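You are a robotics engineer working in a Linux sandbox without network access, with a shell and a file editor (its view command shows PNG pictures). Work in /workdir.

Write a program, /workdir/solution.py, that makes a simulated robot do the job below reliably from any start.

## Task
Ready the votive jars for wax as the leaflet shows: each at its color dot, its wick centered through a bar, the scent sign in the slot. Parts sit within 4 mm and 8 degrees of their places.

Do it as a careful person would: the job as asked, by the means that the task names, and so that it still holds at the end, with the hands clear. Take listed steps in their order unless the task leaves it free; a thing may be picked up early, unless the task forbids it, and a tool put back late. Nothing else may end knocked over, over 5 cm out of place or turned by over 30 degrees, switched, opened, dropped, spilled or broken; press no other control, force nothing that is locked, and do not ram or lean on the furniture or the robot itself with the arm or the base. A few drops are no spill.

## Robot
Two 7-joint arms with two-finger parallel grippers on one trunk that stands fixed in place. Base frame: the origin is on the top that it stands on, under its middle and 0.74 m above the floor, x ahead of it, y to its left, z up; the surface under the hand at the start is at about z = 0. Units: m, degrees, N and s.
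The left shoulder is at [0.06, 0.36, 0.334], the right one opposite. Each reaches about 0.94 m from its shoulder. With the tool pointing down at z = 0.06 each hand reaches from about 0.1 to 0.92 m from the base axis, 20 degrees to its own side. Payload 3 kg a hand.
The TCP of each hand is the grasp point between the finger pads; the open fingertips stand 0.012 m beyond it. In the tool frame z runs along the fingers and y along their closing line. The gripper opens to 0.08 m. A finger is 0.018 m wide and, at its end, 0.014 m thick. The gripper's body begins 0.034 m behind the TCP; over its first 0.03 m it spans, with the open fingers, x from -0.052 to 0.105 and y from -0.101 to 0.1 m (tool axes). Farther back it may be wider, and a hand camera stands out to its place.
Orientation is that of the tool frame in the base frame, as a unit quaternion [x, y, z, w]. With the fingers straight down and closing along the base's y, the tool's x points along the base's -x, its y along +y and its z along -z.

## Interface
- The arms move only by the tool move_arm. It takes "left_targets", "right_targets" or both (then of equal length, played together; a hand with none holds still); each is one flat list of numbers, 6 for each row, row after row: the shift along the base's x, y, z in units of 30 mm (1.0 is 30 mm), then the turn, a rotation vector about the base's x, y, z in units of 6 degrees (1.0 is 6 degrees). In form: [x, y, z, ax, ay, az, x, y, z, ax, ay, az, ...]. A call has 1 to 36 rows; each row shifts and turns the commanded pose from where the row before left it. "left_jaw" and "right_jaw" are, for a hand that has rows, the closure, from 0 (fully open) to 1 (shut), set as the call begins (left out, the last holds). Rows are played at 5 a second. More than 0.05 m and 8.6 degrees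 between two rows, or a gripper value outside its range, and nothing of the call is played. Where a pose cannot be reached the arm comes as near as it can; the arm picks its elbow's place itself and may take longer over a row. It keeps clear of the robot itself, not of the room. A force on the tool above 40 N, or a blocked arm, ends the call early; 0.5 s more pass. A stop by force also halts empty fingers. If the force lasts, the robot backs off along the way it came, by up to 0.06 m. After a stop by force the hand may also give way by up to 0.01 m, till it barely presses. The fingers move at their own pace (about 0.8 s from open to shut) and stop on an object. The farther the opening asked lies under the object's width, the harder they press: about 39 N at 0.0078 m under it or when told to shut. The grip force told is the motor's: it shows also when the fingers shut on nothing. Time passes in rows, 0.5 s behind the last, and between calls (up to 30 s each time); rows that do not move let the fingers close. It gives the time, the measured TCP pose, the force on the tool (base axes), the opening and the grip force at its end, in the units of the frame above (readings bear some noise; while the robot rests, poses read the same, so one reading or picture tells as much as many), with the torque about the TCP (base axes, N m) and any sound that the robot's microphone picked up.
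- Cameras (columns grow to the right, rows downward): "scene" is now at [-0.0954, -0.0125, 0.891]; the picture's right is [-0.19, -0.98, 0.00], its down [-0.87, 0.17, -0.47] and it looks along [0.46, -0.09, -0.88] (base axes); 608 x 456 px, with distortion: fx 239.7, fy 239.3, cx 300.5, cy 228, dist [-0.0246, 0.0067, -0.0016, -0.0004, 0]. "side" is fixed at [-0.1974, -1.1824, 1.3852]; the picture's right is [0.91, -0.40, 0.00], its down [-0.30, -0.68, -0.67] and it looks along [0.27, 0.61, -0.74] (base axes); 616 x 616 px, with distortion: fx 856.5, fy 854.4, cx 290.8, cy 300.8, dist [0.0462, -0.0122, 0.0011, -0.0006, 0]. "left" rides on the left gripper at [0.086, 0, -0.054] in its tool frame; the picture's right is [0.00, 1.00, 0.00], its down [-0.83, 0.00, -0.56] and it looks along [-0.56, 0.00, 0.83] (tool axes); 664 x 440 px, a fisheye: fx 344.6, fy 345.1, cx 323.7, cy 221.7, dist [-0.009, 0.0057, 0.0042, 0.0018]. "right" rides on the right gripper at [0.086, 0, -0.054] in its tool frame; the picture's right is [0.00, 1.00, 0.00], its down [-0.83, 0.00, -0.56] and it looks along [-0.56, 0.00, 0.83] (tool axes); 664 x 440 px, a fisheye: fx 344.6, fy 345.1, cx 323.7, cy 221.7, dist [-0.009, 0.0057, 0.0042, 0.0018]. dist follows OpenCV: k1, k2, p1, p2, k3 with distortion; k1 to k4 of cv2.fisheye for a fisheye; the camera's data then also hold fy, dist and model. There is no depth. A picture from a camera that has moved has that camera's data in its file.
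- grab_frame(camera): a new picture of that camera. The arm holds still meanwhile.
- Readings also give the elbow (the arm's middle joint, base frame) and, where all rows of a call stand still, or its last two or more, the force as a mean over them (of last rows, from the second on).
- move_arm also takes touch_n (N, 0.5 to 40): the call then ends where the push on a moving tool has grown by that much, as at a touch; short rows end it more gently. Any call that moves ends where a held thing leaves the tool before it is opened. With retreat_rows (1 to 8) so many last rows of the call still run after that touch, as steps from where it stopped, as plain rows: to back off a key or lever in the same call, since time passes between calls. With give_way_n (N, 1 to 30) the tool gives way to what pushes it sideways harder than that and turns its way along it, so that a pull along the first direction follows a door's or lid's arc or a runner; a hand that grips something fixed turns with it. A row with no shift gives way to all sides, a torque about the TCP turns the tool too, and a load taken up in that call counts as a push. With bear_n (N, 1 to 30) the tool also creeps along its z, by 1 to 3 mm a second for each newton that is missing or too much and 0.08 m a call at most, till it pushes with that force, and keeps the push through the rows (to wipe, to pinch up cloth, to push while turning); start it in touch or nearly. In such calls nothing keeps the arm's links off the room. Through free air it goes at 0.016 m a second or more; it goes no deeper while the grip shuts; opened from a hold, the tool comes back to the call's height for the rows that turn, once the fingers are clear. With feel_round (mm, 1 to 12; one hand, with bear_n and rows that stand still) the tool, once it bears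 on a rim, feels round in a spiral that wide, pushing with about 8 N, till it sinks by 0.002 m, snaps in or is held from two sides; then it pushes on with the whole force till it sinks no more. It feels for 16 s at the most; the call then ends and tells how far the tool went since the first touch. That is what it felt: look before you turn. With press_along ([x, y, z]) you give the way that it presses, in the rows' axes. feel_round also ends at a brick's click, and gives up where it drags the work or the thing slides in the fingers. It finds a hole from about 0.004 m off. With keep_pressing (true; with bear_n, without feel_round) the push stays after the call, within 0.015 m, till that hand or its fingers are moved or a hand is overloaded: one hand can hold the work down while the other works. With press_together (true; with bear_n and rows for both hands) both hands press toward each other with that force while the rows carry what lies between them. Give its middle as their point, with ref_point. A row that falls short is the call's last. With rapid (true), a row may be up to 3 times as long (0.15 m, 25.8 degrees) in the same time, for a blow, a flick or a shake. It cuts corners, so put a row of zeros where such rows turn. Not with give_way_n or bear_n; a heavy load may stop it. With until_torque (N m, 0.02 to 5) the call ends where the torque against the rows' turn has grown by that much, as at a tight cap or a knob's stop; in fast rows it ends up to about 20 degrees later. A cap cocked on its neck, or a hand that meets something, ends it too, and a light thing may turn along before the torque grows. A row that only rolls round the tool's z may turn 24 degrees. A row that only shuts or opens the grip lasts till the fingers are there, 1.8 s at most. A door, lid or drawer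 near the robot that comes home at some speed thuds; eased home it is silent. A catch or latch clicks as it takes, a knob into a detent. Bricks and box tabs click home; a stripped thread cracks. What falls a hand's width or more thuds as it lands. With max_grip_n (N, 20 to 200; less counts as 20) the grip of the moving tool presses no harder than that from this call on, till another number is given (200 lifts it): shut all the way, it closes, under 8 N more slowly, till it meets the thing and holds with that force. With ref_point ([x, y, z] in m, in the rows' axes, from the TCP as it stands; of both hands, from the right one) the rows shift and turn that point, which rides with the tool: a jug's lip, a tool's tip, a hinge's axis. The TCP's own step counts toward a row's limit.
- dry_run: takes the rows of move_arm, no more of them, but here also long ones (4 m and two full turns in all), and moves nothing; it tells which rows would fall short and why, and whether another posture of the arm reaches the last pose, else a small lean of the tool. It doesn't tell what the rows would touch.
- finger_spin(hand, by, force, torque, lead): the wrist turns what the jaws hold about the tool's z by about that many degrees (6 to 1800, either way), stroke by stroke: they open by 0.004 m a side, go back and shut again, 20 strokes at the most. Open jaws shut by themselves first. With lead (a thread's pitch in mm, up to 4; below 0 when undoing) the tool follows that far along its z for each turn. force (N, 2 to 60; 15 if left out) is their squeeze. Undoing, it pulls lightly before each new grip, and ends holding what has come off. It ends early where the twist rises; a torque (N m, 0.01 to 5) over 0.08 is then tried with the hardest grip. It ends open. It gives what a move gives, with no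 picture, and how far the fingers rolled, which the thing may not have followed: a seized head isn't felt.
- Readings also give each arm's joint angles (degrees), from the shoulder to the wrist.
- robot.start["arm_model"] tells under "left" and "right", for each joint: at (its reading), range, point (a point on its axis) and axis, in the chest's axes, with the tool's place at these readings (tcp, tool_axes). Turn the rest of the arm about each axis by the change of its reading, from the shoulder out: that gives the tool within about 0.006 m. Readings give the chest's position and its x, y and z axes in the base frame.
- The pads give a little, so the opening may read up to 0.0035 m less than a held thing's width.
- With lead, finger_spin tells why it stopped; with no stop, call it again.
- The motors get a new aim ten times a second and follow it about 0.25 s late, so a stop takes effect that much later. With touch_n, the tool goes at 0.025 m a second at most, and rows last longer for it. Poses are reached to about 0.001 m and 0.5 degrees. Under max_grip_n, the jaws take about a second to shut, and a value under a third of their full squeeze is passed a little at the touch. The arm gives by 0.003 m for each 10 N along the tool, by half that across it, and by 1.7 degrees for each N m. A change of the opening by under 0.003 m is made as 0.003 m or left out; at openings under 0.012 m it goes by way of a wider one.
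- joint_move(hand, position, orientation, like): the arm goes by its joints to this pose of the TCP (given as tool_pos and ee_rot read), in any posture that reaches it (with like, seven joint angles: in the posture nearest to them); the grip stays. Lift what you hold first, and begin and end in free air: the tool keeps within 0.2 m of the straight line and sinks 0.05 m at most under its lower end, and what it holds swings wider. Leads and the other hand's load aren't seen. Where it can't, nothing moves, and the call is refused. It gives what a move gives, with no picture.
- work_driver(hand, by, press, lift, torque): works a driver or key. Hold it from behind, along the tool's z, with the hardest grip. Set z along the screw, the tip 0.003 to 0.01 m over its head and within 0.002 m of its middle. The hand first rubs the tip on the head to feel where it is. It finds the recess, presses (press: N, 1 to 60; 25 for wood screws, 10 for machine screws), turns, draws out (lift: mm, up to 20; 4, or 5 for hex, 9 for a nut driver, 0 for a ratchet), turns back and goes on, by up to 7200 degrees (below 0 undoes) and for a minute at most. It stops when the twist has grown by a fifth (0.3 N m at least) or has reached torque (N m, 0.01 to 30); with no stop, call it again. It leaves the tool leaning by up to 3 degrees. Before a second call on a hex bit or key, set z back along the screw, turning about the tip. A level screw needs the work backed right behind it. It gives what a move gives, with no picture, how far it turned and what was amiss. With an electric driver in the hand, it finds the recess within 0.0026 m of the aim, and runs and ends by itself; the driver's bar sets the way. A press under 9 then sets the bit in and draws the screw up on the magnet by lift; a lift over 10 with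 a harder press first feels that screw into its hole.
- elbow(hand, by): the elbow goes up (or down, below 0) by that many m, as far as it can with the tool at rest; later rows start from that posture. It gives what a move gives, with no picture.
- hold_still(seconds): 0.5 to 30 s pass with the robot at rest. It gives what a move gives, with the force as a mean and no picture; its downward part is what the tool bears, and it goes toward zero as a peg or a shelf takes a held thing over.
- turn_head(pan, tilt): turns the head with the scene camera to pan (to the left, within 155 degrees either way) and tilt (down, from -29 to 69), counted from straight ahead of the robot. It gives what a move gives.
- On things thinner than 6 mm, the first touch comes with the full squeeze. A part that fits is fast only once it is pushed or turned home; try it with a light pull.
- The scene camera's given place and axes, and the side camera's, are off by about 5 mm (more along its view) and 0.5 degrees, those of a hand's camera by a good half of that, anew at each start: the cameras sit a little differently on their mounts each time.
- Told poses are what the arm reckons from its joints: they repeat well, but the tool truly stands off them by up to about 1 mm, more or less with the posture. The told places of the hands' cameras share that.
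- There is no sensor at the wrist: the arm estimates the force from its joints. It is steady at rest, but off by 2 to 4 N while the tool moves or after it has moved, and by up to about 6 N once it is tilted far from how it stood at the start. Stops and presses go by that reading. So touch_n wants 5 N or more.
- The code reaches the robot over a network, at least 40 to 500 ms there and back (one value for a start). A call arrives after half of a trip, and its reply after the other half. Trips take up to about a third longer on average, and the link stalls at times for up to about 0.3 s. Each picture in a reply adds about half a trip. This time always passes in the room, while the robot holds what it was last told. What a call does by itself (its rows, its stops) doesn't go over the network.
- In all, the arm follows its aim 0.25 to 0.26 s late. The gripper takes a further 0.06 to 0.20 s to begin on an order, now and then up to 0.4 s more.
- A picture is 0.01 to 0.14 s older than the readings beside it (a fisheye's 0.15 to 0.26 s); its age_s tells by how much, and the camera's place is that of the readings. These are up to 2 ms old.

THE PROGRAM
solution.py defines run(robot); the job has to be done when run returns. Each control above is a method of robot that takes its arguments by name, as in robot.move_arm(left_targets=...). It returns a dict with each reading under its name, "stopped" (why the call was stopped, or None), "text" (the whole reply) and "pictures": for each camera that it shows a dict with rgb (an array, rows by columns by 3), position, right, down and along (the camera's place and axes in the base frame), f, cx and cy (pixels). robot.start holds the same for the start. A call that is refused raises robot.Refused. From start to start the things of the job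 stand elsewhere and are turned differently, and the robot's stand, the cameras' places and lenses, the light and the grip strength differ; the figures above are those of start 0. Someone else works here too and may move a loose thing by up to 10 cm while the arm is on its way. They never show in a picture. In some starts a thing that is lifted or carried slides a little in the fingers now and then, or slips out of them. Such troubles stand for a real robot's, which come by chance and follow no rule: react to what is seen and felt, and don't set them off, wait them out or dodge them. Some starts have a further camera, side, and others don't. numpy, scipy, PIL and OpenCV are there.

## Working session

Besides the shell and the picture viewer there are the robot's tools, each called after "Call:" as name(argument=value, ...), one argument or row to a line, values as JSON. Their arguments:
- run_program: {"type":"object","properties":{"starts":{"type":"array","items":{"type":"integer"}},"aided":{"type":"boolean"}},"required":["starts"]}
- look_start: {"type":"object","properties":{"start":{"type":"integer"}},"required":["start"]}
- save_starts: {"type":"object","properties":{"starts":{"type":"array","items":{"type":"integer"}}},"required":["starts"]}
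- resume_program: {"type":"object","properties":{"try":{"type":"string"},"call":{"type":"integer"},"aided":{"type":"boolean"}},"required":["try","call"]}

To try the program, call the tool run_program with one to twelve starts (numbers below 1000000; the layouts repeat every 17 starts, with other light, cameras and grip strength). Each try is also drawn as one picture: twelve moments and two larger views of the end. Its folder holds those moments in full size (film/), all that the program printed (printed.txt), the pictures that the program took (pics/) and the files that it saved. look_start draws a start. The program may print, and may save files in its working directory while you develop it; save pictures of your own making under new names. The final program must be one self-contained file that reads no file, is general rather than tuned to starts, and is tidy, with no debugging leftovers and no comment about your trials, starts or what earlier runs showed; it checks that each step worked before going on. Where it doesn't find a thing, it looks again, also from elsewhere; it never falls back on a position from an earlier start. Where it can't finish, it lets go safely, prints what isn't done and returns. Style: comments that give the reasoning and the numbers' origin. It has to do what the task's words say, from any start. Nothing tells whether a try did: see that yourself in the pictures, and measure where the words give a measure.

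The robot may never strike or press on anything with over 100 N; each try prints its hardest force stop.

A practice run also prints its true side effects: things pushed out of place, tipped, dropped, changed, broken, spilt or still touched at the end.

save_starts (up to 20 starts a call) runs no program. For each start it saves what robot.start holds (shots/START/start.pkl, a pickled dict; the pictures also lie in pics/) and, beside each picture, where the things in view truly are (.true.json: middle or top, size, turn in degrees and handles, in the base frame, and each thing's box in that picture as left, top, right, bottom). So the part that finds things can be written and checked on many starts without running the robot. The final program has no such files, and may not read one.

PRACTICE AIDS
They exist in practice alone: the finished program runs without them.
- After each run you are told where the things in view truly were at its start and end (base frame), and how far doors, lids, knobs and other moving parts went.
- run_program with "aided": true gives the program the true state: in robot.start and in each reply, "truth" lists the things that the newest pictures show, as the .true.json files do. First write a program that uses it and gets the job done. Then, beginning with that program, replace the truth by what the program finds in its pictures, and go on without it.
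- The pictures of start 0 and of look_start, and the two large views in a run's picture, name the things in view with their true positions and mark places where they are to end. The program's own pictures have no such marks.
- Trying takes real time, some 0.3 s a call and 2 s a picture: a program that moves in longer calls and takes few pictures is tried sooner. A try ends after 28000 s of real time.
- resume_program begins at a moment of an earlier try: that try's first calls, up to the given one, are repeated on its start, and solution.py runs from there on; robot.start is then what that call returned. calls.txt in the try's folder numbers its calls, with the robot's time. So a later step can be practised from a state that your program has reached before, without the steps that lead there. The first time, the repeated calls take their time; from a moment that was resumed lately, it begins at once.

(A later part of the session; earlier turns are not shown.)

```bash
cd /workdir && sed -n 1541,2050p solution.py
```

```text
         WAX_BOX: box((0.26, 0.45), (0.3, 0.9), (0, 0.15)),
         TIN: box((0.29, 0.45), (-0.9, -0.3), (0, 0.12))}


class Bench:
    def __init__(self, robot):
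        self.robot, self.readings = robot, robot.start
        self.arms = [Arm(self, hand) for hand in HANDS]
        self.tray, self.things, self.lost, self.ever_lost = None, [], [], set()
        # Room kept out of: where unseen parts may be, props not found, and places bumped into.
        self.unseen, self.shut_off, self.shunned = [], [], []
        self.known_ys = [y for arm in self.arms for y in (arm.pose[1, 3], arm.model.shoulder[1])]
        self.is_stuck = False       # no way was found for the next move
        self.survey_offsets = itertools.cycle((0, 0.05, -0.05))     # a repeat looks from elsewhere

    def other(self, arm):
        return self.arms[1 - self.arms.index(arm)]

    def all(self, shape):
        return [thing for thing in self.things if thing.shape is shape]

    @contextlib.contextmanager
    def imagining(self, things):
        """For planning ahead: as if these were the things on the table."""
        real, self.things = self.things, things
        try:
            yield
        finally:
            self.things = real

    def solids(self, but=()):
        return [solid for thing in self.things if thing not in but for solid in thing.solids()]

    def surroundings(self, but=()):
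        """Everything but the arms. The room beside the table is unknown, so the arms keep
        within a hand's width and a bit of where things or the robot are known to stand."""
        sides = [box((-2, 2), (max(self.known_ys) + 0.21, 3), (-1, 2)),
                 box((-2, 2), (-3, min(self.known_ys) - 0.24), (-1, 2))]
        walls = placed(WALLS, self.tray.pose if self.tray else shift(0.3))
        return ([TABLE] + walls + sides + self.unseen + self.shut_off + self.shunned
                + placed(HEAD_POST, np.eye(4), 0.008) + self.solids(but))

    def obstacles(self, arm, but=(), parked=False):
        """What an arm has to keep clear of, with the other arm as it stands or parked."""
        other = self.other(arm)
        links = other.parked_solids if parked else other.own_solids()
        return (self.surroundings([*but, arm.load]) + placed(links, np.eye(4), 0.012)
                + placed(other.model.pedestal, np.eye(4), 0.005))

    def look_from(self, arm, pose):
        """A view from that pose of the tool or a little above, or None where there is no way."""
        self.other(arm).park()
        for rise in (0, 0.06):
            with contextlib.suppress(NoWay):
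                arm.travel(shift(z=rise) @ pose, 0.0)
                return arm.look()
        return None

    def overview(self, arm, offset):
        """From 0.44 m a picture spans the table's middle, or one side's back, far or near part."""
        side = arm.model.shoulder[1]
        places = ((0.34, 0, 34), (0.34, 1.25, -16), (0.36, 1.15, 14), (0.33, 1, 42))
        poses = [arm.pose_to_see((x, share * side - np.sign(side) * offset, 0.44), 0, 0, pitch)
                 for x, share, pitch in places]
        views = [self.look_from(arm, pose) for pose in poses]
        return [view for view in views if view]

    def clear_the_view(self):
        """Both hands rise over the leaflet, come out from under the shelf, and park."""
        for arm in self.arms:
            arm.slide(shift(z=max(0, 0.32 - arm.pose[2, 3])) @ arm.pose)
            arm.slide(shift(x=min(0, 0.48 - arm.pose[0, 3])) @ arm.pose)
        arms = sorted(self.arms, key=lambda arm: -abs(arm.pose[1, 3]))
        try:
            arms[0].park()
        except NoWay:
            arms.reverse()
            arms[0].park()
        arms[1].park()

    def find_tray(self, arm, views):
        for offset in (0.1, -0.1, None):
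            fits = [fit for view in views for fit in search(TRAY, [view], [])]
            if fits or offset is None:
                break
            views = self.overview(arm, offset)
        if not fits:
            raise Trouble("the tray was not found")
        self.tray = Thing(TRAY, max(fits, key=evidence).pose)
        self.things.append(self.tray)

    def calibrate(self, arm, views, offset):
        """Finds how the camera truly sits on its hand, from views of the tray from all round."""
        middle = apply(self.tray.pose, (0, offset, TRAY_TOP))
        reach, inward = heading(middle - arm.model.shoulder), -np.sign(arm.model.shoulder[1])
        close = [self.look_from(arm, arm.pose_to_see(middle, 0.27, reach + inward * yaw, pitch))
                 for yaw, pitch in ((-60, 30), (0, 0), (60, 30), (120, 20))]
        views = views + [view for view in close if view]
        # The tray's known height keeps the camera's distance from trading against it. Between
        # opposite views the mount's error counts twice, so edges are first sought 0.025 m round.
        fit = fit_outline(TRAY, self.tray.pose, views, [], np.array([.01, .01, 1e-5, .05, .05, 3]),
                          reaches=(32, 20, 12, 7, 4, 3, 2, 2), camera=arm.camera)
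        if fit.sharp < 0.7:
            raise Trouble(f"the {arm.hand} camera's views of the tray do not agree")
        self.tray.pose = shift(*fit.pose[:2, 3]) @ turn("z", heading(fit.pose[:3, 0]))
        return views

    def find_leaflet(self, views):
        """It stands behind the tray and faces the robot."""
        poses = np.array([self.tray.pose @ shift(x, y) @ turn("z", yaw)
                          for x in np.arange(0.08, 0.3, 0.015) for y in np.arange(-0.24, 0.25, 0.03)
                          for yaw in range(-32, 33, 4)])
        patches = [Patches(view, LEAFLET.colour, self.solids()) for view in views]
        best = poses[np.argsort(-colour_scores(LEAFLET, poses, patches, 0.01))[:6]]
        slack = flat_slack(LEAFLET, best[0], 0.012, 3)
        fit = fit_outline(LEAFLET, climb(LEAFLET, best, patches, slack), views,
                          self.solids(), slack)
        if is_sure(fit):
            self.things.append(Thing(LEAFLET, fit.pose))
        return is_sure(fit)

    def find_supplies(self, views):
        for shape in (WAX_BOX, TIN):
            zone = PROPS[shape].at(self.tray.pose)
            fits = search(shape, views, self.solids(),
                          area=lambda points: zone.distance(points) < 0.1)
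            self.things += [Thing(shape, fit.pose) for fit in fits]
        self.shut_off = [zone.at(self.tray.pose) for shape, zone in PROPS.items()
                         if not self.all(shape)]

    def find_sign_in_block(self, views):
        for block in self.all(BLOCK):
            pose = block.pose @ shift(z=SIGN_IN_BLOCK)
            fit = fit_outline(SIGN, pose, views, self.solids(), np.array([1e-3] * 3 + [1, 1, 1]))
            if fit.sharp > 0.4 and fit.colour > 0.1:
                return [at_height_of(pose, fit)]
        return []

    def missing(self):
        return {shape: count - len(self.all(shape)) for shape, count in STOCK.items()
                if len(self.all(shape)) < count}

    def add(self, shape, fits, views):
        for fit in fits:
            pose = fit.pose
            if shape is SIGN:
                pose = SIGN.nearest(sprig_up(pose, views, self.solids()), SIGN_FACING)
            self.things.append(Thing(shape, pose))
            self.things[-1].is_doubtful = shape in self.ever_lost or pose[2, 2] < 0.95
            self.known_ys += [pose[1, 3]] if shape.grips else []

    def in_work_area(self, points):
        return WORK_AREA.at(self.tray.pose).distance(points) < 0

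    def add_missing(self, views, near=None):
        """Looks for what is missing on the table and, near a point, in any attitude."""
        for shape, count in self.missing().items():
            fits = self.find_sign_in_block(views) if shape is SIGN else []
            fits = fits or search(shape, views, self.solids() + self.shut_off, count,
                                  area=self.in_work_area)
            poor = [fit for fit in fits if fit.sharp < 0.8 and near is not None]
            self.add(shape, [fit for fit in fits if fit.sharp >= 0.8 or near is None], views)
            if near is not None and shape in self.missing():
                # It may lie on the tray, or in or behind a jar.
                masks = self.solids([self.tray, *self.jars()])
                walls = [solid for jar in self.jars() for solid in placed(JAR_WALL, jar.pose)]
                fallen = search_anyhow(shape, views, [TABLE, *masks, *walls, *self.tray.solids()],
                                       masks, near)
                fallen = [fit for fit in fallen if self.in_work_area(fit.pose[:3, 3])]
                self.add(shape, sorted(poor + fallen, key=evidence)[-1:], views)

    def survey(self):
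        """Finds the tray and all that stands round it; returns the tray's pose and the views."""
        self.things, self.tray, self.unseen = [], None, [ANY_PART, ANY_LEAFLET]
        self.clear_the_view()
        views, close, offset = [], [], next(self.survey_offsets)
        for arm in self.arms[::-1]:
            arm.camera = Camera()
            own = self.overview(arm, offset)
            if not self.tray:
                self.find_tray(arm, own)
            views += own
            if not self.all(LEAFLET) and self.find_leaflet(views):
                self.unseen = [ANY_PART]
            close += self.calibrate(arm, own, offset)[len(own):]
        for leaflet in self.all(LEAFLET):
            leaflet.pose = fit_outline(LEAFLET, leaflet.pose, views + close, self.tray.solids(),
                                       flat_slack(LEAFLET, leaflet.pose, 0.01, 2)).pose
        self.find_supplies(views)
        self.add_missing(views)
        self.unseen = []
        return self.tray.pose, views + close

    def screens_of(self, thing):
        """What can hide a thing. One that is in a jar shows through the jar's mouth."""
        middles = np.array([solid.pose[:3, 3] for solid in thing.solids()])
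        around = [jar for jar in self.jars()
                  if jar is not thing and jar.solids()[0].distance(middles).min() < 0]
        return self.solids([thing] + around) + [
            solid for jar in around for solid in placed(JAR_WALL, jar.pose)]

    def viewpoints(self, thing):
        """Poses of the arms from which a thing would show, with the other arm parked."""
        points, result = apply(thing.pose, thing.shape.outline[::3, POINT]), []
        screens = self.screens_of(thing) + HEAD_POST
        screens += [solid for arm in self.arms for solid in arm.model.pedestal]
        for arm in self.arms:
            reach = heading(thing.middle - arm.model.shoulder)
            poses = np.array([arm.pose_to_see(thing.middle, distance, reach + yaw, pitch)
                              for distance in (0.24, 0.3, 0.37) for pitch in (-20, 0, 20, 40)
                              for yaw in range(-150, 151, 25)])
            ease, gaps = arm.judge(poses, HAND_BODY + fingers(0), self.obstacles(arm, parked=True))
            for index in np.flatnonzero((gaps > 0.02) & (ease > 0.2)):
                eye = (poses[index] @ arm.mount)[:3, 3]
                share = 1 - hidden_from(eye, points, screens).mean()
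                merit = share - norm(eye - thing.middle) - 0.2 * (1 - ease[index])
                result.append(Viewpoint(merit, arm, poses[index], unit(thing.middle - eye)))
        return result

    def views_of(self, thing, count):
        """Views of a thing, or of where it was, from directions far apart."""
        viewpoints, views = self.viewpoints(thing), []

        def merit(point):
            angles = [angle_between(point.ray, thing.middle - view.pose[:3, 3]) for view in views]
            effort = apart(point.pose, point.arm.pose)[0] + (not self.other(point.arm).is_parked)
            return point.merit + min(angles + [50]) / 60 - 0.3 * effort

        for _ in range(count):
            tries = (self.look_from(point.arm, point.pose)
                     for point in sorted(viewpoints, key=merit, reverse=True)[:6])
            views += map(self.trued, itertools.islice(filter(None, tries), 1))
        return views

    def refit(self, thing, views):
        """Fits a thing anew where it should be, and keeps the pose if the fit is sure."""
        shape, pose, solids = thing.shape, thing.pose, self.screens_of(thing)
        # What a view leaves open, such as a thin thing's distance, stays as it was known.
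        fit = fit_outline(shape, pose, views, solids, flat_slack(shape, pose, 0.0015, 1.5),
                          reaches=(6, 4, 3, 2))
        if fit.sharp < 0.85:
            moved_fit = follow(shape, pose, views, solids, flat_slack(shape, pose, 0.005, 5))
            moved_fit = settled(shape, likeliest(fit, moved_fit), views, solids)
            fit = moved_fit if quality(moved_fit) > 0.95 else fit
        if is_sure(fit):
            thing.pose = shape.nearest(at_height_of(pose, fit).pose, pose)
        return fit

    def lose(self, thing):
        self.things.remove(thing)
        self.lost.append(thing)
        self.ever_lost.add(thing.shape)

    def check(self, things, views, strict=False):
        """Refits the things that the views should show; tells whether none of them is lost.

        A thing is lost if it is plainly gone. With strict, any doubt is enough, unless
        it has just been seen from several sides.
        """
        count = len(self.lost)
        for thing in things:
            near = [view for view in views if norm(thing.middle - view.pose[:3, 3]) < 0.45]
            shows = near and rate(thing.shape, thing.pose, near, self.screens_of(thing)).points > 20
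            must_show = strict and not thing.is_vouched
            if shows or must_show:
                fit = self.refit(thing, near or views)
                if not is_sure(fit) and (must_show or is_gone(fit)):
                    self.lose(thing)
        return len(self.lost) == count

    def parts(self):
        return [thing for thing in self.things if thing.shape.grips]

    def jars(self):
        return [thing for thing in self.things if thing.shape in JARS.values()]

    def is_over_tray(self, point):
        return self.tray.solids()[0].distance(np.r_[point[:2], TRAY_TOP / 2]) < 0

    def on_table(self):
        return [thing for thing in self.parts() if not self.is_over_tray(thing.middle)]

    def tray_shift(self, view):
        """How the tray stands in a close view, against where the survey has it."""
        fit = fit_outline(TRAY, self.tray.pose, [view], self.solids([self.tray]),
                          np.array([0.001, 0.001, 0.0005, 0.05, 0.05, 0.1]))
        is_clear = fit.sharp > 0.6 and fit.points > 25
        return fit.pose @ inverse(self.tray.pose) if is_clear else np.eye(4)

    def trued(self, view):
        """The view, placed by the tray in it, so that the arm's own error drops out."""
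        back = inverse(self.tray_shift(view))
        view.told, view.screens = back @ view.told, placed(view.screens, back)
        return view

    def look_round(self, thing):
        """Looks from four sides at a thing or its last place, for all that may have moved."""
        views = self.views_of(thing, 4)
        if not views:
            return
        self.check([other for other in self.parts() if norm(other.middle - thing.middle) < 0.2],
                   views)
        for each in list(self.lost):
            if each.shape in self.missing() and is_sure(self.refit(each, views)):
                each.is_vouched = True
                self.lost.remove(each)
                self.things.append(each)
        self.add_missing(views, thing.middle)

    def find_lost(self):
        """Looks for missing parts round where they were, then on the tray, then all over."""
        for arm in self.arms:
            arm.rise_clear()
        self.unseen = [ANY_PART]
        while self.lost:
            thing = self.lost[0]
            if thing.shape in self.missing():
                self.look_round(thing)
            self.lost = [each for each in self.lost if each is not thing]
        for offset in (0.12, None, -0.08, 0):
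            if self.missing() and offset is None:
                self.look_round(self.tray)
            elif self.missing():
                self.add_missing([view for arm in self.arms for view in self.overview(arm, offset)])
        self.unseen = []


# ----------------------------------------------------------------------------
# Taking a thing and putting it down
# ----------------------------------------------------------------------------

RUN_UP = 0.008          # how far behind a thing the fingers come down to push it
FINGER_ROOM = 0.009     # the least by which open fingers are wider than the thing
# Where a thing is tried, in mm from its place along its own x and y, till it goes in.
TRIES = ((0, 0), (0, 0), (2, 0), (-2, 0), (0, 1.5), (0, -1.5))
# The slot is 1 mm wider than the sign, which is no more than the arm's scatter. So each try
# of the sign is a series of light dips, this many mm to its side.
DIPS = (0, 0.4, -0.4, 0.8, -0.8, 1.2, -1.2, 1.6, -1.6)
# Edge-on, the camera can miss it when the sign turns in the fingers. Its weight takes the free
# end down, and the dips forgive 5 degrees, so they are repeated as if it sagged by this much.
SAGS = (0, 5, 10)
SEATED = 0.006          # after a touch the hand gives way by up to 4 mm; a rim is 10 mm higher

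# A move of a thing to a goal: the arm, its tool's pose where it takes the thing, and the width
# held. With no width, the shut fingers push the thing along the table.
Plan = collections.namedtuple("Plan", "cost thing goal arm pick width")


def free_height(shape, pose, obstacles):
    """How far above a pose a thing is 0.01 m clear of all that it stands in or beside."""
    heights = np.arange(0.01, 0.13, 0.002)
    gaps = clearance(np.array([shift(z=height) @ pose for height in heights]), shape.solids,
                     obstacles, 0.012)
    return heights[gaps < 0.0095].max(initial=0.008) + 0.002


def widest_opening(pose, width, obstacles):
    """Fingers that open wider forgive more, as far as there is room."""
    poses = np.array([pose @ shift(z=-HOVER * share) for share in (0, 0.3, 0.6, 1)])
    tightest = clearance(poses, fingers(width + FINGER_ROOM), obstacles, 0.004).min()
    for room in (0.022, 0.015):
        if clearance(poses, fingers(width + room), obstacles, 0.004).min() > tightest - 0.0005:
            return width + room
    return width + FINGER_ROOM


def grip_costs(arm, shape, pose, obstacles, wanted=True):
    """For each wanted grip and each spin of a thing at a pose: the cost and the tool's pose."""
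    poses = pose @ shape.spins @ np.array([grip.pose for grip in shape.grips])[:, None]
    widths = np.array([grip.width for grip in shape.grips])
    costs = np.full(poses.shape[:2], np.inf)
    rise = free_height(shape, pose, obstacles)
    for width in np.unique(widths):
        index = (widths == width) & wanted
        costs[index] = arm.grade(poses[index].reshape(-1, 4, 4), width + FINGER_ROOM, obstacles,
                                 rise).reshape(-1, len(shape.spins))
    # Other things being equal, the camera stays toward the shoulder, with the wrist unwound.
    outward = unit((pose[:3, 3] - arm.model.shoulder) * (1, 1, 0))
    return costs + 0.1 * (1 + poses[:, :, :3, 0] @ outward), poses


def between_pads(held, grip):
    """A thing's pose in the tool frame once the pads have squared and centred it."""
    pitch = heading((held[:3, :3] @ grip[:3, :3])[[2, 0], 2])
    return shift(*apply(held, grip[:3, 3]) * (1, 0, 1)) @ turn("y", pitch) @ inverse(grip)


def pushing_poses(thing, direction):
    """The tool's poses behind a flat thing: square to it, the shut fingers 2 mm off the table."""
    poses = tool_poses([(*thing.middle[:2], 0.002, heading(direction) + yaw, pitch, 0)
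                        for yaw in range(0, 360, 90) for pitch in (0, -25, 25, -50, 50)])
    tips = apply(poses, np.concatenate([solid.pose[:3, 3] + solid.samples @ solid.pose[:3, :3].T
                                        for solid in fingers(0)[:2]])) - poses[:, None, :3, 3]
    back = ((thing.middle - thing.points) @ direction).max() + (tips @ direction).max(1) + RUN_UP
    poses[:, :3, 3] -= np.outer(back, direction) + np.outer(tips[:, :, 2].min(1), UP)
    return poses


def way_down(rise):
    """A thing's poses, from its place, on the way down from just above the entry."""
    # The joints' friction sets the tool aside by up to 1 mm, alike all the way down.
    # So each short stretch measures it, and the next one makes up for it.
    # The last ones are for a thing that sits higher in the fingers than it seemed.
    return [shift(z=height) for height in (rise - 0.004, rise - 0.007, -0.002, -0.007, -0.02)]


def way_into_slot(end, lean):
    """The sign's poses on its way into a slot that has no chamfer and 1 mm to spare at each end.

    Leaning, it has the corner under the fingers go in first, well inside the slot, while the
    other stays 1.5 mm or more over the rim. The first is pushed to the slot's end, and from
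    0.5 mm short of that the other is sure to fit.
    """
    corner, rim = shift(end * SIGN_LENGTH / 2), TRAY_TOP - SLOT_FLOOR
    dipped = rim - np.clip(SIGN_LENGTH * math.sin(math.radians(lean)) - 0.0015, 0.004, 0.007)
    inside, pushed, home = (-0.005, 0.003, 0.0025) if lean else (0, 0, 0)
    steps = ((inside, rim + 0.007, lean), (inside, rim + 0.004, lean), (inside, dipped, lean),
             (pushed, dipped, lean), (home, rim - 0.008, 0), (home, -0.007, 0))
    return np.array([shift(end * along, 0, height) @ corner @ turn("y", end * angle)
                     @ inverse(corner) for along, height, angle in steps])


class Handler:
    def __init__(self, bench):
        self.bench = bench
        self.failed_picks = []

    def plans(self, things, goals, crowd=()):
        """The ways to move one of these things of a kind to one of the goals, best first.

        The crowd are further solids that may stand round when the thing is taken.
        """
        bench, shape, plans = self.bench, things[0].shape, []
        own_costs = np.array([grip.cost for grip in shape.grips])
        for arm in bench.arms:
            picks = {thing: grip_costs(arm, shape, thing.pose,
                                       [*bench.obstacles(arm, [thing], parked=True), *crowd])
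                     for thing in things}
            wanted = np.any([np.isfinite(costs) for costs, _ in picks.values()], (0, 2))
            obstacles = bench.obstacles(arm, things, parked=True)
            # Changing arms takes time, since the other one has to make way.
            extra = own_costs + (0 if bench.other(arm).is_parked else 0.4)
            for goal in goals if wanted.any() else []:
                placing, _ = grip_costs(arm, shape, goal, obstacles, wanted)
                placing = np.min([np.roll(placing, -spin, 1) + cost
                                  for spin, cost in enumerate(shape.spin_costs)], 0)
                for thing, (picking, poses) in picks.items():
                    costs = extra[:, None] + picking + placing + self.mistrust(poses)
                    plans += [Plan(costs[i].min(), thing, goal, arm, poses[i, costs[i].argmin()],
                                   shape.grips[i].width)
                              for i in np.argsort(costs.min(1))[:2] if np.isfinite(costs[i].min())]
        return sorted(plans, key=lambda plan: plan.cost)

    def mistrust(self, poses):
        """What has just gone wrong is tried again only when there is little else."""
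        return sum(1.5 * (norm((poses - pick)[..., :3, 3]) < 0.02)
                   * (np.abs(poses - pick)[..., :3, :3].max((-1, -2)) < 0.4)
                   for pick in self.failed_picks)

    def taking_cost(self, thing):
        return min(grip_costs(arm, thing.shape, thing.pose,
                              self.bench.obstacles(arm, [thing], parked=True))[0].min()
                   for arm in self.bench.arms)

    def ways_to_push(self, thing):
        """Pushes of a thing that lies on the table, toward a place where a hand can take it."""
        bench, shape, plans = self.bench, thing.shape, []
        heights = thing.points[:, 2]
        if shape not in (BAR, SIGN) or heights.min() > 0.004 or heights.max() > 0.04:
            return []
        lengths = np.array([0, 0.015, 0.03, 0.05, 0.07, 0.09, 0.115, 0.14, 0.17, 0.2])
        with bench.imagining([each for each in bench.things if each is not thing]):
            for side in range(0, 360, 90):
                direction = turn("z", heading(thing.pose[:3, 0]) + side)[:3, 0]
                way = np.array([shift(*length * direction) for length in lengths])
                gaps = clearance(way @ thing.pose, shape.solids, bench.surroundings()[1:], 0.005)
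                way = way[np.minimum.accumulate(gaps) > gaps[0] - 0.001]
                onward = [self.taking_cost(Thing(shape, step @ thing.pose)) + 10 * length
                          for step, length in zip(way, lengths)]
                last, poses = np.argmin(onward), pushing_poses(thing, direction)
                for arm in bench.arms if last else []:
                    obstacles = bench.obstacles(arm, parked=True)
                    costs = np.maximum.accumulate([arm.grade(step @ poses, 0, obstacles, 0)
                                                   for step in way[:last + 1]])
                    costs += onward[last] + np.abs(poses[:, 2, 0]) + self.mistrust(poses)
                    # Where the hand can't go all the way in one posture, it goes a part.
                    plans += [Plan(costs[end].min() + 30 * (lengths[last] - lengths[end]), thing,
                                   way[end] @ thing.pose, arm, poses[costs[end].argmin()], 0)
                              for end in range(1, last + 1) if np.isfinite(costs[end].min())]
        return sorted(plans, key=lambda plan: plan.cost)

    def table_goals(self, thing, rests, avoid=()):
        """Poses of a thing at the roomiest places on the table, near ones preferred."""
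        bench, goals = self.bench, []
        grid = np.array([(x, y, 0.02) for x in np.arange(0.14, 0.6, 0.02)
                         for y in np.arange(min(bench.known_ys), max(bench.known_ys), 0.02)])
        solids = bench.surroundings([thing])[1:] + [
            solid for arm in bench.arms for solid in arm.model.pedestal]
        room = np.min([solid.distance(grid) for solid in solids], 0)
        merit = np.minimum(room, 0.13) - 0.1 * norm(grid - thing.middle)
        merit[(room < 0.065) | (norm(grid - thing.middle) < 0.04)] = -np.inf
        for other in avoid:
            merit[norm(grid - other.middle) < 0.2] = -np.inf
        for _ in range(6):
            if np.isinf(merit.max()):
                break
            spot = grid[merit.argmax()]
            merit[norm(grid - spot) < 0.09] = -np.inf
            for rest in rests:
                centred = shift(*-apply(rest.pose, thing.shape.middle)[:2]) @ rest.pose
```

```bash
cd /workdir && sed -n 2051,2570p solution.py
```

```text
                goals += [shift(*spot[:2]) @ turn("z", yaw) @ centred
                          for yaw in range(0, rest.period or 1, 45)]
        return goals

    def move(self, plans):
        """Carries out the first of the plans for which the arm has a way; tells if it had one."""
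        for plan in plans[:8]:
            self.failed_picks.append(plan.pick)
            try:
                taken = self.take(plan) if plan.width else self.push(plan)
            except NoWay:
                continue
            if taken:
                self.put(plan.arm, plan.goal)
                self.failed_picks.pop()
                self.bench.shunned.clear()
                self.bench.is_stuck = False
            return True
        return False

    def push(self, plan):
        bench, arm, thing = self.bench, plan.arm, plan.thing
        planned, way = thing.pose, (plan.goal - thing.pose)[:3, 3]
        bench.other(arm).park()
        arm.travel(plan.pick @ shift(z=-HOVER), 0.0)
        if not (bench.check([thing], [arm.look()], strict=True)
                and thing.shape.error(thing.pose, planned)[0] < 0.004):
            return
        arm.slide(plan.pick, 0.006, touch_n=TOUCH)
        if apart(arm.pose, plan.pick)[0] < 0.003:
            arm.slide(shift(*way + RUN_UP * unit(way)) @ plan.pick, 0.005, touch_n=TOUCH)
            thing.pose, thing.is_vouched = plan.goal, False
        arm.slide(arm.pose @ shift(z=-HOVER), 0.012)
        bench.check([thing], [arm.look()], strict=True)

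    def take(self, plan):
        """Takes the thing up. Returns False if it was not as the plan has it."""
        bench, arm, thing = self.bench, plan.arm, plan.thing
        shape, planned = thing.shape, thing.pose
        grip = inverse(planned) @ plan.pick
        bench.other(arm).park()
        obstacles = bench.obstacles(arm, [thing])
        rise = free_height(shape, planned, obstacles)
        arm.travel(plan.pick @ shift(z=-HOVER), widest_opening(plan.pick, plan.width, obstacles))
        if not arm.reaches(np.array([plan.pick, shift(z=rise) @ plan.pick])):
            raise NoWay(f"the {arm.hand} arm would fall short of the {shape.name}")
        for back in (HOVER, 0):
            view = arm.look()
            others = [other for other in bench.on_table() if back and other is not thing]
            seen = [bench.check([thing], [view], strict=back > 0), bench.check(others, [view])]
            distance, angle = shape.error(thing.pose, planned)
            if not all(seen) or distance > 0.006 or angle > 8:
                return False
            pick = shape.nearest(thing.pose, planned) @ grip
            if apart(arm.pose, pick @ shift(z=-back))[0] > 0.002:
                arm.slide(pick @ shift(z=-back))
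            if back:
                arm.way_out = arm.pose
                if arm.slide(pick, 0.006, touch_n=TOUCH) and apart(arm.pose, pick)[0] > 0.005:
                    bench.lose(thing)
                    raise Trouble(f"the fingers met something on their way to the {shape.name}")
        # Bar and sign may be held far off their middles; glass and wax get the lightest grip.
        arm.set_fingers(0, max_grip_n=200 if shape in (BAR, SIGN) else 20)
        arm.load, arm.width, arm.source = thing, plan.width, thing.pose
        for each in bench.things:
            each.is_vouched = False
        arm.grip = between_pads(inverse(arm.pose) @ shape.nearest(thing.pose, planned), grip)
        if not arm.holds():
            raise Trouble(f"the fingers shut to {1000 * arm.opening:.0f} mm on the {shape.name}")
        arm.way_out = None
        arm.slide(shift(z=rise) @ arm.pose, 0.006)
        self.see_load(arm)
        return True

    def see_load(self, arm):
        """Looks how the thing sits in the fingers; returns the view and how far it has slid."""
        thing = arm.load
        if thing.shape is SIGN:
            # Right over a slot, the dark sign's end can't be told from the dark slot's.
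            asides = arm.pose @ [shift(y=-0.009), shift(y=0.009)]
            _, gaps = arm.judge(asides, arm.carried(), self.bench.obstacles(arm))
            if gaps.max() > 0.002:
                arm.slide(asides[gaps.argmax()])
        view = arm.look()
        if not arm.holds():
            raise Trouble(f"the {thing.shape.name} slipped out of the fingers")
        expected = arm.pose @ arm.grip
        fit = fit_held(thing.shape, expected, arm.pose, view, self.bench.solids([thing]))
        thing.pose = thing.shape.nearest(fit.pose, expected)
        arm.grip = inverse(arm.pose) @ thing.pose
        return view, thing.shape.error(thing.pose, expected)

    def bring_over(self, arm, goal):
        """Carries the load to just above the goal; returns the goal as turned, and the height."""
        shape = arm.load.shape
        obstacles = self.bench.obstacles(arm)
        rise = free_height(shape, goal, obstacles)
        poses = goal @ shape.spins @ inverse(arm.grip)
        costs = arm.grade(poses, arm.width + FINGER_ROOM, obstacles, rise, planning=False)
        costs += shape.spin_costs + [apart(pose, arm.pose)[1] / 300 for pose in poses]
        for index in np.argsort(costs)[:min(4, np.isfinite(costs).sum())]:
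            with contextlib.suppress(NoWay):
                arm.travel(shift(z=rise) @ poses[index])
                return goal @ shape.spins[index], rise
        raise NoWay(f"the {shape.name} can't be brought to its place as it is held")

    def dip_into_slot(self, arm, track):
        """Dips the sign along a track till a corner goes in, and then lets the rest follow."""
        to_tool, along = inverse(arm.grip), track[-1][:3, 0]
        for dip in DIPS:
            poses = track @ shift(y=dip / 1000) @ to_tool
            if arm.feel_down(poses[:3]):
                # The way goes on from where the slot's end stops the corner.
                arm.feel_down(poses[3:4])
                shortfall = (arm.pose - poses[3])[:3, 3] @ along
                arm.feel_down(shift(*shortfall * along) @ poses[4:])
                return True
            arm.slide(shift(z=0.005) @ arm.pose)
            if not arm.holds():
                break
        return False

    def work_into_slot(self, arm, aim):
        """Tries the sign at the slot, leaning as far as the hand has room."""
        seen, pivot = arm.grip, shift(*inverse(arm.grip)[:3, 3])
        end = np.sign(pivot[0, 3]) or 1

        def has_room(track):
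            ease, gaps = arm.judge(track[:-1] @ inverse(arm.grip), HAND_BODY,
                                   self.bench.obstacles(arm))
            return gaps.min() > 0 and ease.min() > -0.1

        for sag in SAGS:
            arm.grip = seen @ pivot @ turn("y", -end * sag) @ inverse(pivot)
            tracks = (aim @ way_into_slot(end, lean) for lean in (10, 7, 4, 0))
            track = next(filter(has_room, tracks), None)
            if track is not None and arm.holds() and self.dip_into_slot(arm, track):
                return
        arm.grip = seen

    def lower(self, arm, aim, rise):
        """Lowers the load till it touches; returns by how much it stays above its aim."""
        arm.way_out = shift(z=rise) @ aim @ inverse(arm.grip)
        if arm.load.shape is SIGN and self.bench.is_over_tray(aim[:3, 3]):
            self.work_into_slot(arm, aim)
        else:
            arm.feel_down(way_down(rise) @ aim @ inverse(arm.grip))
        return (arm.pose @ arm.grip - aim)[2, 3]

    def put(self, arm, goal):
        bench, thing = self.bench, arm.load
        for count, offset in enumerate(TRIES):
            for _ in range(4):
                aim, rise = self.bring_over(arm, goal)
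                view, (distance, angle) = self.see_load(arm)
                if distance < 0.003 and angle < 3:
                    break
            as_seen = bench.tray_shift(view) @ aim if bench.is_over_tray(aim[:3, 3]) else aim
            short = self.lower(arm, as_seen @ shift(*0.001 * np.array(offset)), rise)
            # A wick or a bar can be caught only 35 mm or more up, so less than
            # that is a slide in the fingers, which the camera may miss.
            is_down = short < (0.02 if thing.shape in (WICK, BAR) else SEATED)
            if is_down and thing.shape is WICK and short > 0.002 and not count:
                # Its tab is then farther along the line of sight, and may have missed the
                # well in the jar's floor. Let go on that well's rim, the wick would tip.
                arm.grip = inverse(arm.pose) @ shift(z=0.001 - short) @ arm.pose @ arm.grip
            elif is_down or not arm.holds():
                break
            arm.come_out()
        else:
            raise Trouble(f"the {thing.shape.name} stops {1000 * short:.0f} mm above its place")
        if short > 0.001 and arm.holds():
            arm.slide(shift(z=-min(short, 0.003)) @ arm.pose, 0.002)
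        self.let_go(arm)
        thing.pose, view = aim, bench.trued(arm.look())
        bench.check([thing], [view], strict=True)
        bench.check([other for other in bench.parts() if other is not thing
                     and norm(other.middle - thing.middle) < 0.04], [view])

    def feel_mouth(self, jar):
        """A glass jar looks much alike from both ends, so shut fingers feel which one is up."""
        bench = self.bench
        # The tips, 0.012 m beyond the TCP, are sent 0.01 m deep; half of that shows a mouth.
        poses = tool_poses([(*jar.middle + (JAR_HEIGHT / 2 + 0.002) * UP, yaw, 0, 0)
                            for yaw in range(0, 360, 15)])
        costs = [(cost, arm, pose) for arm in bench.arms for cost, pose in zip(
            arm.grade(poses, 0, bench.obstacles(arm, [jar], parked=True), 0), poses)]
        cost, arm, pose = min(costs, key=lambda each: each[0])
        if np.isinf(cost):
            return
        bench.other(arm).park()
        arm.travel(pose @ shift(z=-HOVER), 0.0)
        if bench.check([jar], [arm.look()], strict=True):
            arm.way_out = arm.pose
            arm.feel_down([shift(*(jar.middle - pose[:3, 3])[:2]) @ pose])
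            is_open = (arm.pose - pose)[2, 3] < 0.005
            arm.come_out()
            if is_open != (jar.pose[2, 2] > 0):
                jar.pose = jar.pose @ shift(z=JAR_HEIGHT) @ turn("y", 180)
            jar.is_doubtful = not is_open

    def let_go(self, arm):
        thing, obstacles = arm.load, self.bench.obstacles(arm)
        thing.pose, arm.load = arm.pose @ arm.grip, None
        arm.set_fingers(widest_opening(arm.pose, arm.width, obstacles))
        arm.way_out = arm.pose @ shift(z=-HOVER)
        arm.come_out()

    def set_down(self, arm):
        """Lowers what the fingers still hold onto whatever is below, and lets go."""
        thing = arm.load
        if not thing:
            return
        if arm.holds():
            arm.slide(shift(z=-arm.pose[2, 3]) @ arm.pose, 0.004, touch_n=TOUCH)
        self.let_go(arm)
        # It is sought below where it left the fingers.
        thing.pose = shift(z=-thing.pose[2, 3]) @ thing.pose
        self.bench.lose(thing)

    def empty_hand(self, arm):
        """Puts a load on a free place, else where it came from, else down where it is."""
        if arm.holds():
            arm.come_out()
            rests = sorted(arm.load.shape.rests, key=lambda rest: rest.steps)
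            goals = [goal for rest in rests for goal in self.table_goals(arm.load, [rest])]
            for goal in goals + [arm.source]:
                with contextlib.suppress(NoWay):
                    self.put(arm, goal)
                    return
        self.set_down(arm)


# ----------------------------------------------------------------------------
# The job
# ----------------------------------------------------------------------------

MOST_STEPS, MOST_TROUBLES = 50, 10      # ten moves and four inspections do it if all goes well
RIGHTING = 4                            # a cost; an easy move costs under 1, a tight one about 3

STAGES = {**dict.fromkeys(JARS.values(), 0), WICK: 1, BAR: 2, SIGN: 3}     # the leaflet's order
ALL_STAGES = 4

Seat = collections.namedtuple("Seat", "name shape pose stage")


def seats_on(tray, views):
    """The leaflet's steps: jars at their dots, a wick in each, a bar over each, the sign."""
    ys = RECESS_SPACING * np.array([1, 0, -1])
    dots = apply(tray, [(DOT_X, y, TRAY_TOP) for y in ys])
    shown = [(view, view.project(dots)) for view in views]
    votes = {colour: sum(view.inside(pixels) * sample(view.maps[colour], pixels)
                         for view, pixels in shown) for colour in COLOURS}
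    colours = max(itertools.permutations(COLOURS),
                  key=lambda order: sum(votes[colour][i] for i, colour in enumerate(order)))
    seats = []
    for colour, y in zip(colours, ys):
        jar = tray @ shift(0, y, RECESS_FLOOR)
        seats += [Seat(f"{colour} jar at its dot", JARS[colour], jar, 0),
                  Seat(f"wick in the {colour} jar", WICK, jar @ shift(z=JAR_FLOOR), 1),
                  Seat(f"bar on the {colour} jar", BAR, jar @ shift(z=JAR_HEIGHT - BAR_NOTCH), 2)]
    slot = tray @ shift(SLOT_X, 0, SLOT_FLOOR) @ SIGN_FACING
    return sorted(seats + [Seat("sign in the slot", SIGN, slot, 3)], key=lambda seat: seat.stage)


class Job:
    def __init__(self, robot):
        self.bench = Bench(robot)
        self.handler = Handler(self.bench)
        self.seats, self.foreseen_things = [], []
        self.stage = 0
        self.mishaps = (Trouble, robot.Refused)

    def occupant(self, seat):
        for thing in self.bench.all(seat.shape):
            distance, angle = seat.shape.error(thing.pose, seat.pose)
            if distance < 0.003 and angle < 6:
                return thing
        return None

    def open_seats(self):
        return [seat for seat in self.seats if not self.occupant(seat)]

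    def loose(self, shape):
        seated = [self.occupant(seat) for seat in self.seats]
        return [thing for thing in self.bench.all(shape) if thing not in seated]

    def goals(self, shape):
        """The open seats for a shape or, while none is open, all of them."""
        return ([seat.pose for seat in self.open_seats() if seat.shape is shape]
                or [seat.pose for seat in self.seats if seat.shape is shape])

    def ways_to_seat(self, things, crowd=()):
        """What has fallen over is better stood up first, to be taken anew with a surer grip."""
        shape = things[0].shape
        plans = [plan._replace(cost=plan.cost + RIGHTING * shape.rest_of(plan.thing.pose).steps)
                 for plan in self.handler.plans(things, self.goals(shape), crowd)]
        return sorted(plans, key=lambda plan: plan.cost)

    def ways_to_rest(self, thing, steps, avoid=()):
        """Moves to a free place on the table, to lie so many regrips from the usual way."""
        rests = [rest for rest in thing.shape.rests if rest.steps == steps]
        return self.handler.plans([thing], self.handler.table_goals(thing, rests, avoid))

    def later_cost(self, shape, pose):
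        """What it will cost to seat a thing from a pose, if it is the last of its stage."""
        stage = STAGES[shape]
        gone = [seat.shape for seat in self.seats if seat.stage <= stage]
        things = [thing for thing in self.bench.things if thing.shape not in gone]
        things += [Thing(seat.shape, seat.pose) for seat in self.seats if seat.stage < stage]
        crowd = [solid for seat in self.seats if seat.stage == stage
                 for solid in placed(seat.shape.solids, seat.pose)]
        with self.bench.imagining(things):
            plans = self.ways_to_seat([Thing(shape, pose)], crowd)
        return plans[0].cost if plans else np.inf

    def onward_cost(self, thing, pose):
        """What it will cost to go on with a thing that has been set aside to a pose."""
        shape, steps = thing.shape, thing.shape.rest_of(pose).steps
        with self.bench.imagining([each for each in self.bench.things if each is not thing]):
            plans = self.ways_to_rest(Thing(shape, pose), steps - 1) if steps else []
            return plans[0].cost + steps if plans else self.later_cost(shape, pose)

    def ways_aside(self, thing, avoid=()):
        """Moves to a free place on the table that bring a thing nearer to its seat."""
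        for steps in range(thing.shape.rest_of(thing.pose).steps + 1):
            plans, onward = self.ways_to_rest(thing, steps, avoid), {}
            for plan in plans:
                # Planning onward is slow, so it ends once there are a few good places.
                if id(plan.goal) not in onward and np.isfinite([*onward.values()]).sum() < 4:
                    onward[id(plan.goal)] = self.onward_cost(thing, plan.goal)
            plans = [plan._replace(cost=plan.cost + onward[id(plan.goal)]) for plan in plans
                     if np.isfinite(onward.get(id(plan.goal), np.inf))]
            if plans:
                return sorted(plans, key=lambda plan: plan.cost)
        return []

    def over(self, shape, pose):
        """The parts that a shape would meet on its way straight up from a pose."""
        poses = np.array([shift(z=height) @ pose for height in np.arange(0, 0.1, 0.008)])
        return [thing for thing in self.bench.parts()
                if clearance(poses, shape.solids, thing.solids(), 0.01).min() < 0.002]

    def in_the_way(self, seat):
        """The parts that are in or over a seat, apart from those that it rests on."""
        below = [self.occupant(other) for other in self.seats if other.stage < seat.stage]
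        return [thing for thing in self.over(seat.shape, seat.pose) if thing not in below]

    def burden(self, thing):
        """The parts that are in or on a thing, and would come up with it."""
        return [other for other in self.over(thing.shape, thing.pose)
                if STAGES[other.shape] > STAGES[thing.shape]
                and other.middle[2] > thing.middle[2] - 0.005]

    def hemming(self, thing):
        """As few parts as have to go before a hand can get at a thing; None if that won't do."""
        def is_free(gone):
            with self.bench.imagining([each for each in self.bench.things if each not in gone]):
                return (np.isfinite(self.handler.taking_cost(thing))
                        or self.handler.ways_to_push(thing))

        gone = [] if is_free([]) else [other for other in self.bench.parts() if other is not thing]
        if not is_free(gone):
            return None
        # What lies lowest in a stack is the most work to move, so it is the first to be spared.
        for other in sorted(gone, key=lambda other: (STAGES[other.shape],
                                                     -norm(other.middle - thing.middle))):
            fewer = [each for each in gone if each is not other]
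            gone = fewer if is_free(fewer) else gone
        return gone + [each for other in gone + [thing] for each in self.burden(other)
                       if each is not thing]

    def ways_to_free(self, thing):
        """Moves that set a thing aside, or push it out, or take away what hems it in."""
        hemming = self.hemming(thing)
        if hemming == []:
            return self.ways_aside(thing) or self.handler.ways_to_push(thing)
        tries = (self.ways_aside(other, [thing])
                 for other in hemming or [] if not self.burden(other))
        return next(filter(None, tries), [])

    def ways_ahead(self, stage):
        """What the hand could hardly get at beside the filled tray is moved while it can."""
        for shape in dict.fromkeys(seat.shape for seat in self.open_seats()):
            for thing in self.loose(shape):
                if thing in self.foreseen_things:
                    continue
                cost, is_due = self.later_cost(shape, thing.pose), STAGES[shape] == stage
                if np.isinf(cost):
                    plans = (is_due and self.ways_to_fill([thing])) or self.ways_to_free(thing)
                else:
                    plans = [plan for plan in self.ways_aside(thing) if plan.cost < cost
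                             ] if cost > 4.5 and not is_due else []
                if plans:
                    return plans
                self.foreseen_things.append(thing)
        return []

    def ways_to_fill(self, things):
        """Moves of one of these things of a kind to a seat that nothing else is in the way of."""
        blockers = {id(seat.pose): self.in_the_way(seat) for seat in self.open_seats()
                    if seat.shape is things[0].shape}
        return [plan for plan in self.ways_to_seat(things)
                if set(blockers[id(plan.goal)]) <= {plan.thing} and not self.burden(plan.thing)]

    def next_plans(self):
        """The moves that may come next, best first."""
        stage = self.open_seats()[0].stage
        plans = self.ways_ahead(stage)
        if plans:
            return plans
        seats = [seat for seat in self.open_seats() if seat.stage == stage]
        kinds = [self.loose(shape) for shape in dict.fromkeys(seat.shape for seat in seats)]
        plans = [plan for things in kinds if things for plan in self.ways_to_fill(things)]
        if plans and min(plan.cost for plan in plans) > RIGHTING:
            plans += [plan for thing in itertools.chain(*kinds)
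                      if thing.shape.rest_of(thing.pose).steps for plan in self.ways_aside(thing)]
        # The topmost of what is in the way goes first.
        hindering = sorted((thing for seat in seats for thing in self.in_the_way(seat)),
                           key=lambda thing: -thing.middle[2])
        for thing in itertools.chain(hindering, *kinds):
            plans = plans or self.ways_to_free(thing)
        return sorted(plans, key=lambda plan: plan.cost)

    def inspect(self):
        """Looks from several sides whether all that has been seated is still in place."""
        seated = [thing for thing in map(self.occupant, self.seats) if thing]
        latest = [thing for thing in seated if thing.shape is seated[-1].shape]
        views = self.bench.views_of(latest[len(latest) // 2], 3)
        self.bench.check(seated if views else [], views, strict=True)

    def reconsider(self, seat):
        """What seems to be just out of its seat is seen from all round before it is redone."""
        for thing in self.loose(seat.shape):
            distance, angle = seat.shape.error(thing.pose, seat.pose)
            if distance < 0.01 and angle < 15 and not thing.is_vouched:
                views = self.bench.views_of(thing, 4)
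                seen, thing.pose = thing.pose, seat.shape.nearest(seat.pose, thing.pose)
                if not (views and is_sure(self.bench.refit(thing, views))):
                    thing.pose = seen
                thing.is_vouched = True

    def step(self):
        """Does the next thing that is needed; tells whether the job is done."""
        bench = self.bench
        if not self.seats:
            self.seats = seats_on(*bench.survey())
            if bench.missing():
                bench.find_lost()
        for arm in bench.arms:
            if arm.load:
                self.handler.empty_hand(arm)
        if bench.lost or any(not self.loose(seat.shape) for seat in self.open_seats()[:1]):
            bench.find_lost()
        for jar in bench.jars():
            if jar.is_doubtful and abs(jar.pose[2, 2]) > 0.98:
                with contextlib.suppress(NoWay):
                    self.handler.feel_mouth(jar)
        for seat in self.open_seats():
            self.reconsider(seat)
        # Each stage is inspected before the next can hide a fault or hinder its mending.
        stage = min((seat.stage for seat in self.open_seats()), default=ALL_STAGES)
        if stage > self.stage:
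            self.inspect()
            self.stage = stage
            return False
        self.stage = stage
        if stage == ALL_STAGES:
            return True
        plans = self.next_plans()
        if not self.handler.move(plans):
            # What seems out of reach may have been seen wrongly, so it is looked for anew.
            seat = self.open_seats()[0]
            for thing in [plans[0].thing] if plans else self.loose(seat.shape):
                bench.lose(thing)
            bench.shunned.clear()
            bench.is_stuck = True
            raise Trouble(f"no way was found to put the {seat.name}")
        return False

    def work(self):
        troubles = 0
        for _ in range(MOST_STEPS):
            try:
                if self.step():
                    return
            except self.mishaps as trouble:
                troubles += 1
                if troubles > MOST_TROUBLES:
                    raise
                print(f"Trying again, since {trouble}.")
        raise Trouble("too many moves were needed")

    def stand_clear(self):
        """Empties the hands and takes them away from the work."""
        for arm in sorted(self.bench.arms, key=lambda arm: arm.is_parked):
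            try:
                if arm.load:
                    self.handler.empty_hand(arm)
            except self.mishaps:
                self.handler.set_down(arm)
            with contextlib.suppress(*self.mishaps):
                arm.rise_clear()
                arm.park()


def run(robot):
    job = Job(robot)
    try:
        job.work()
    except Exception as reason:     # whatever went wrong, the hands have to let go safely
        print(f"Giving up, since {reason}.")
    job.stand_clear()
    undone = [seat.name for seat in job.open_seats()] if job.seats else ["all of the job"]
    print(f"Not done: {', '.join(undone)}." if undone else "The jars are ready for wax.")
```

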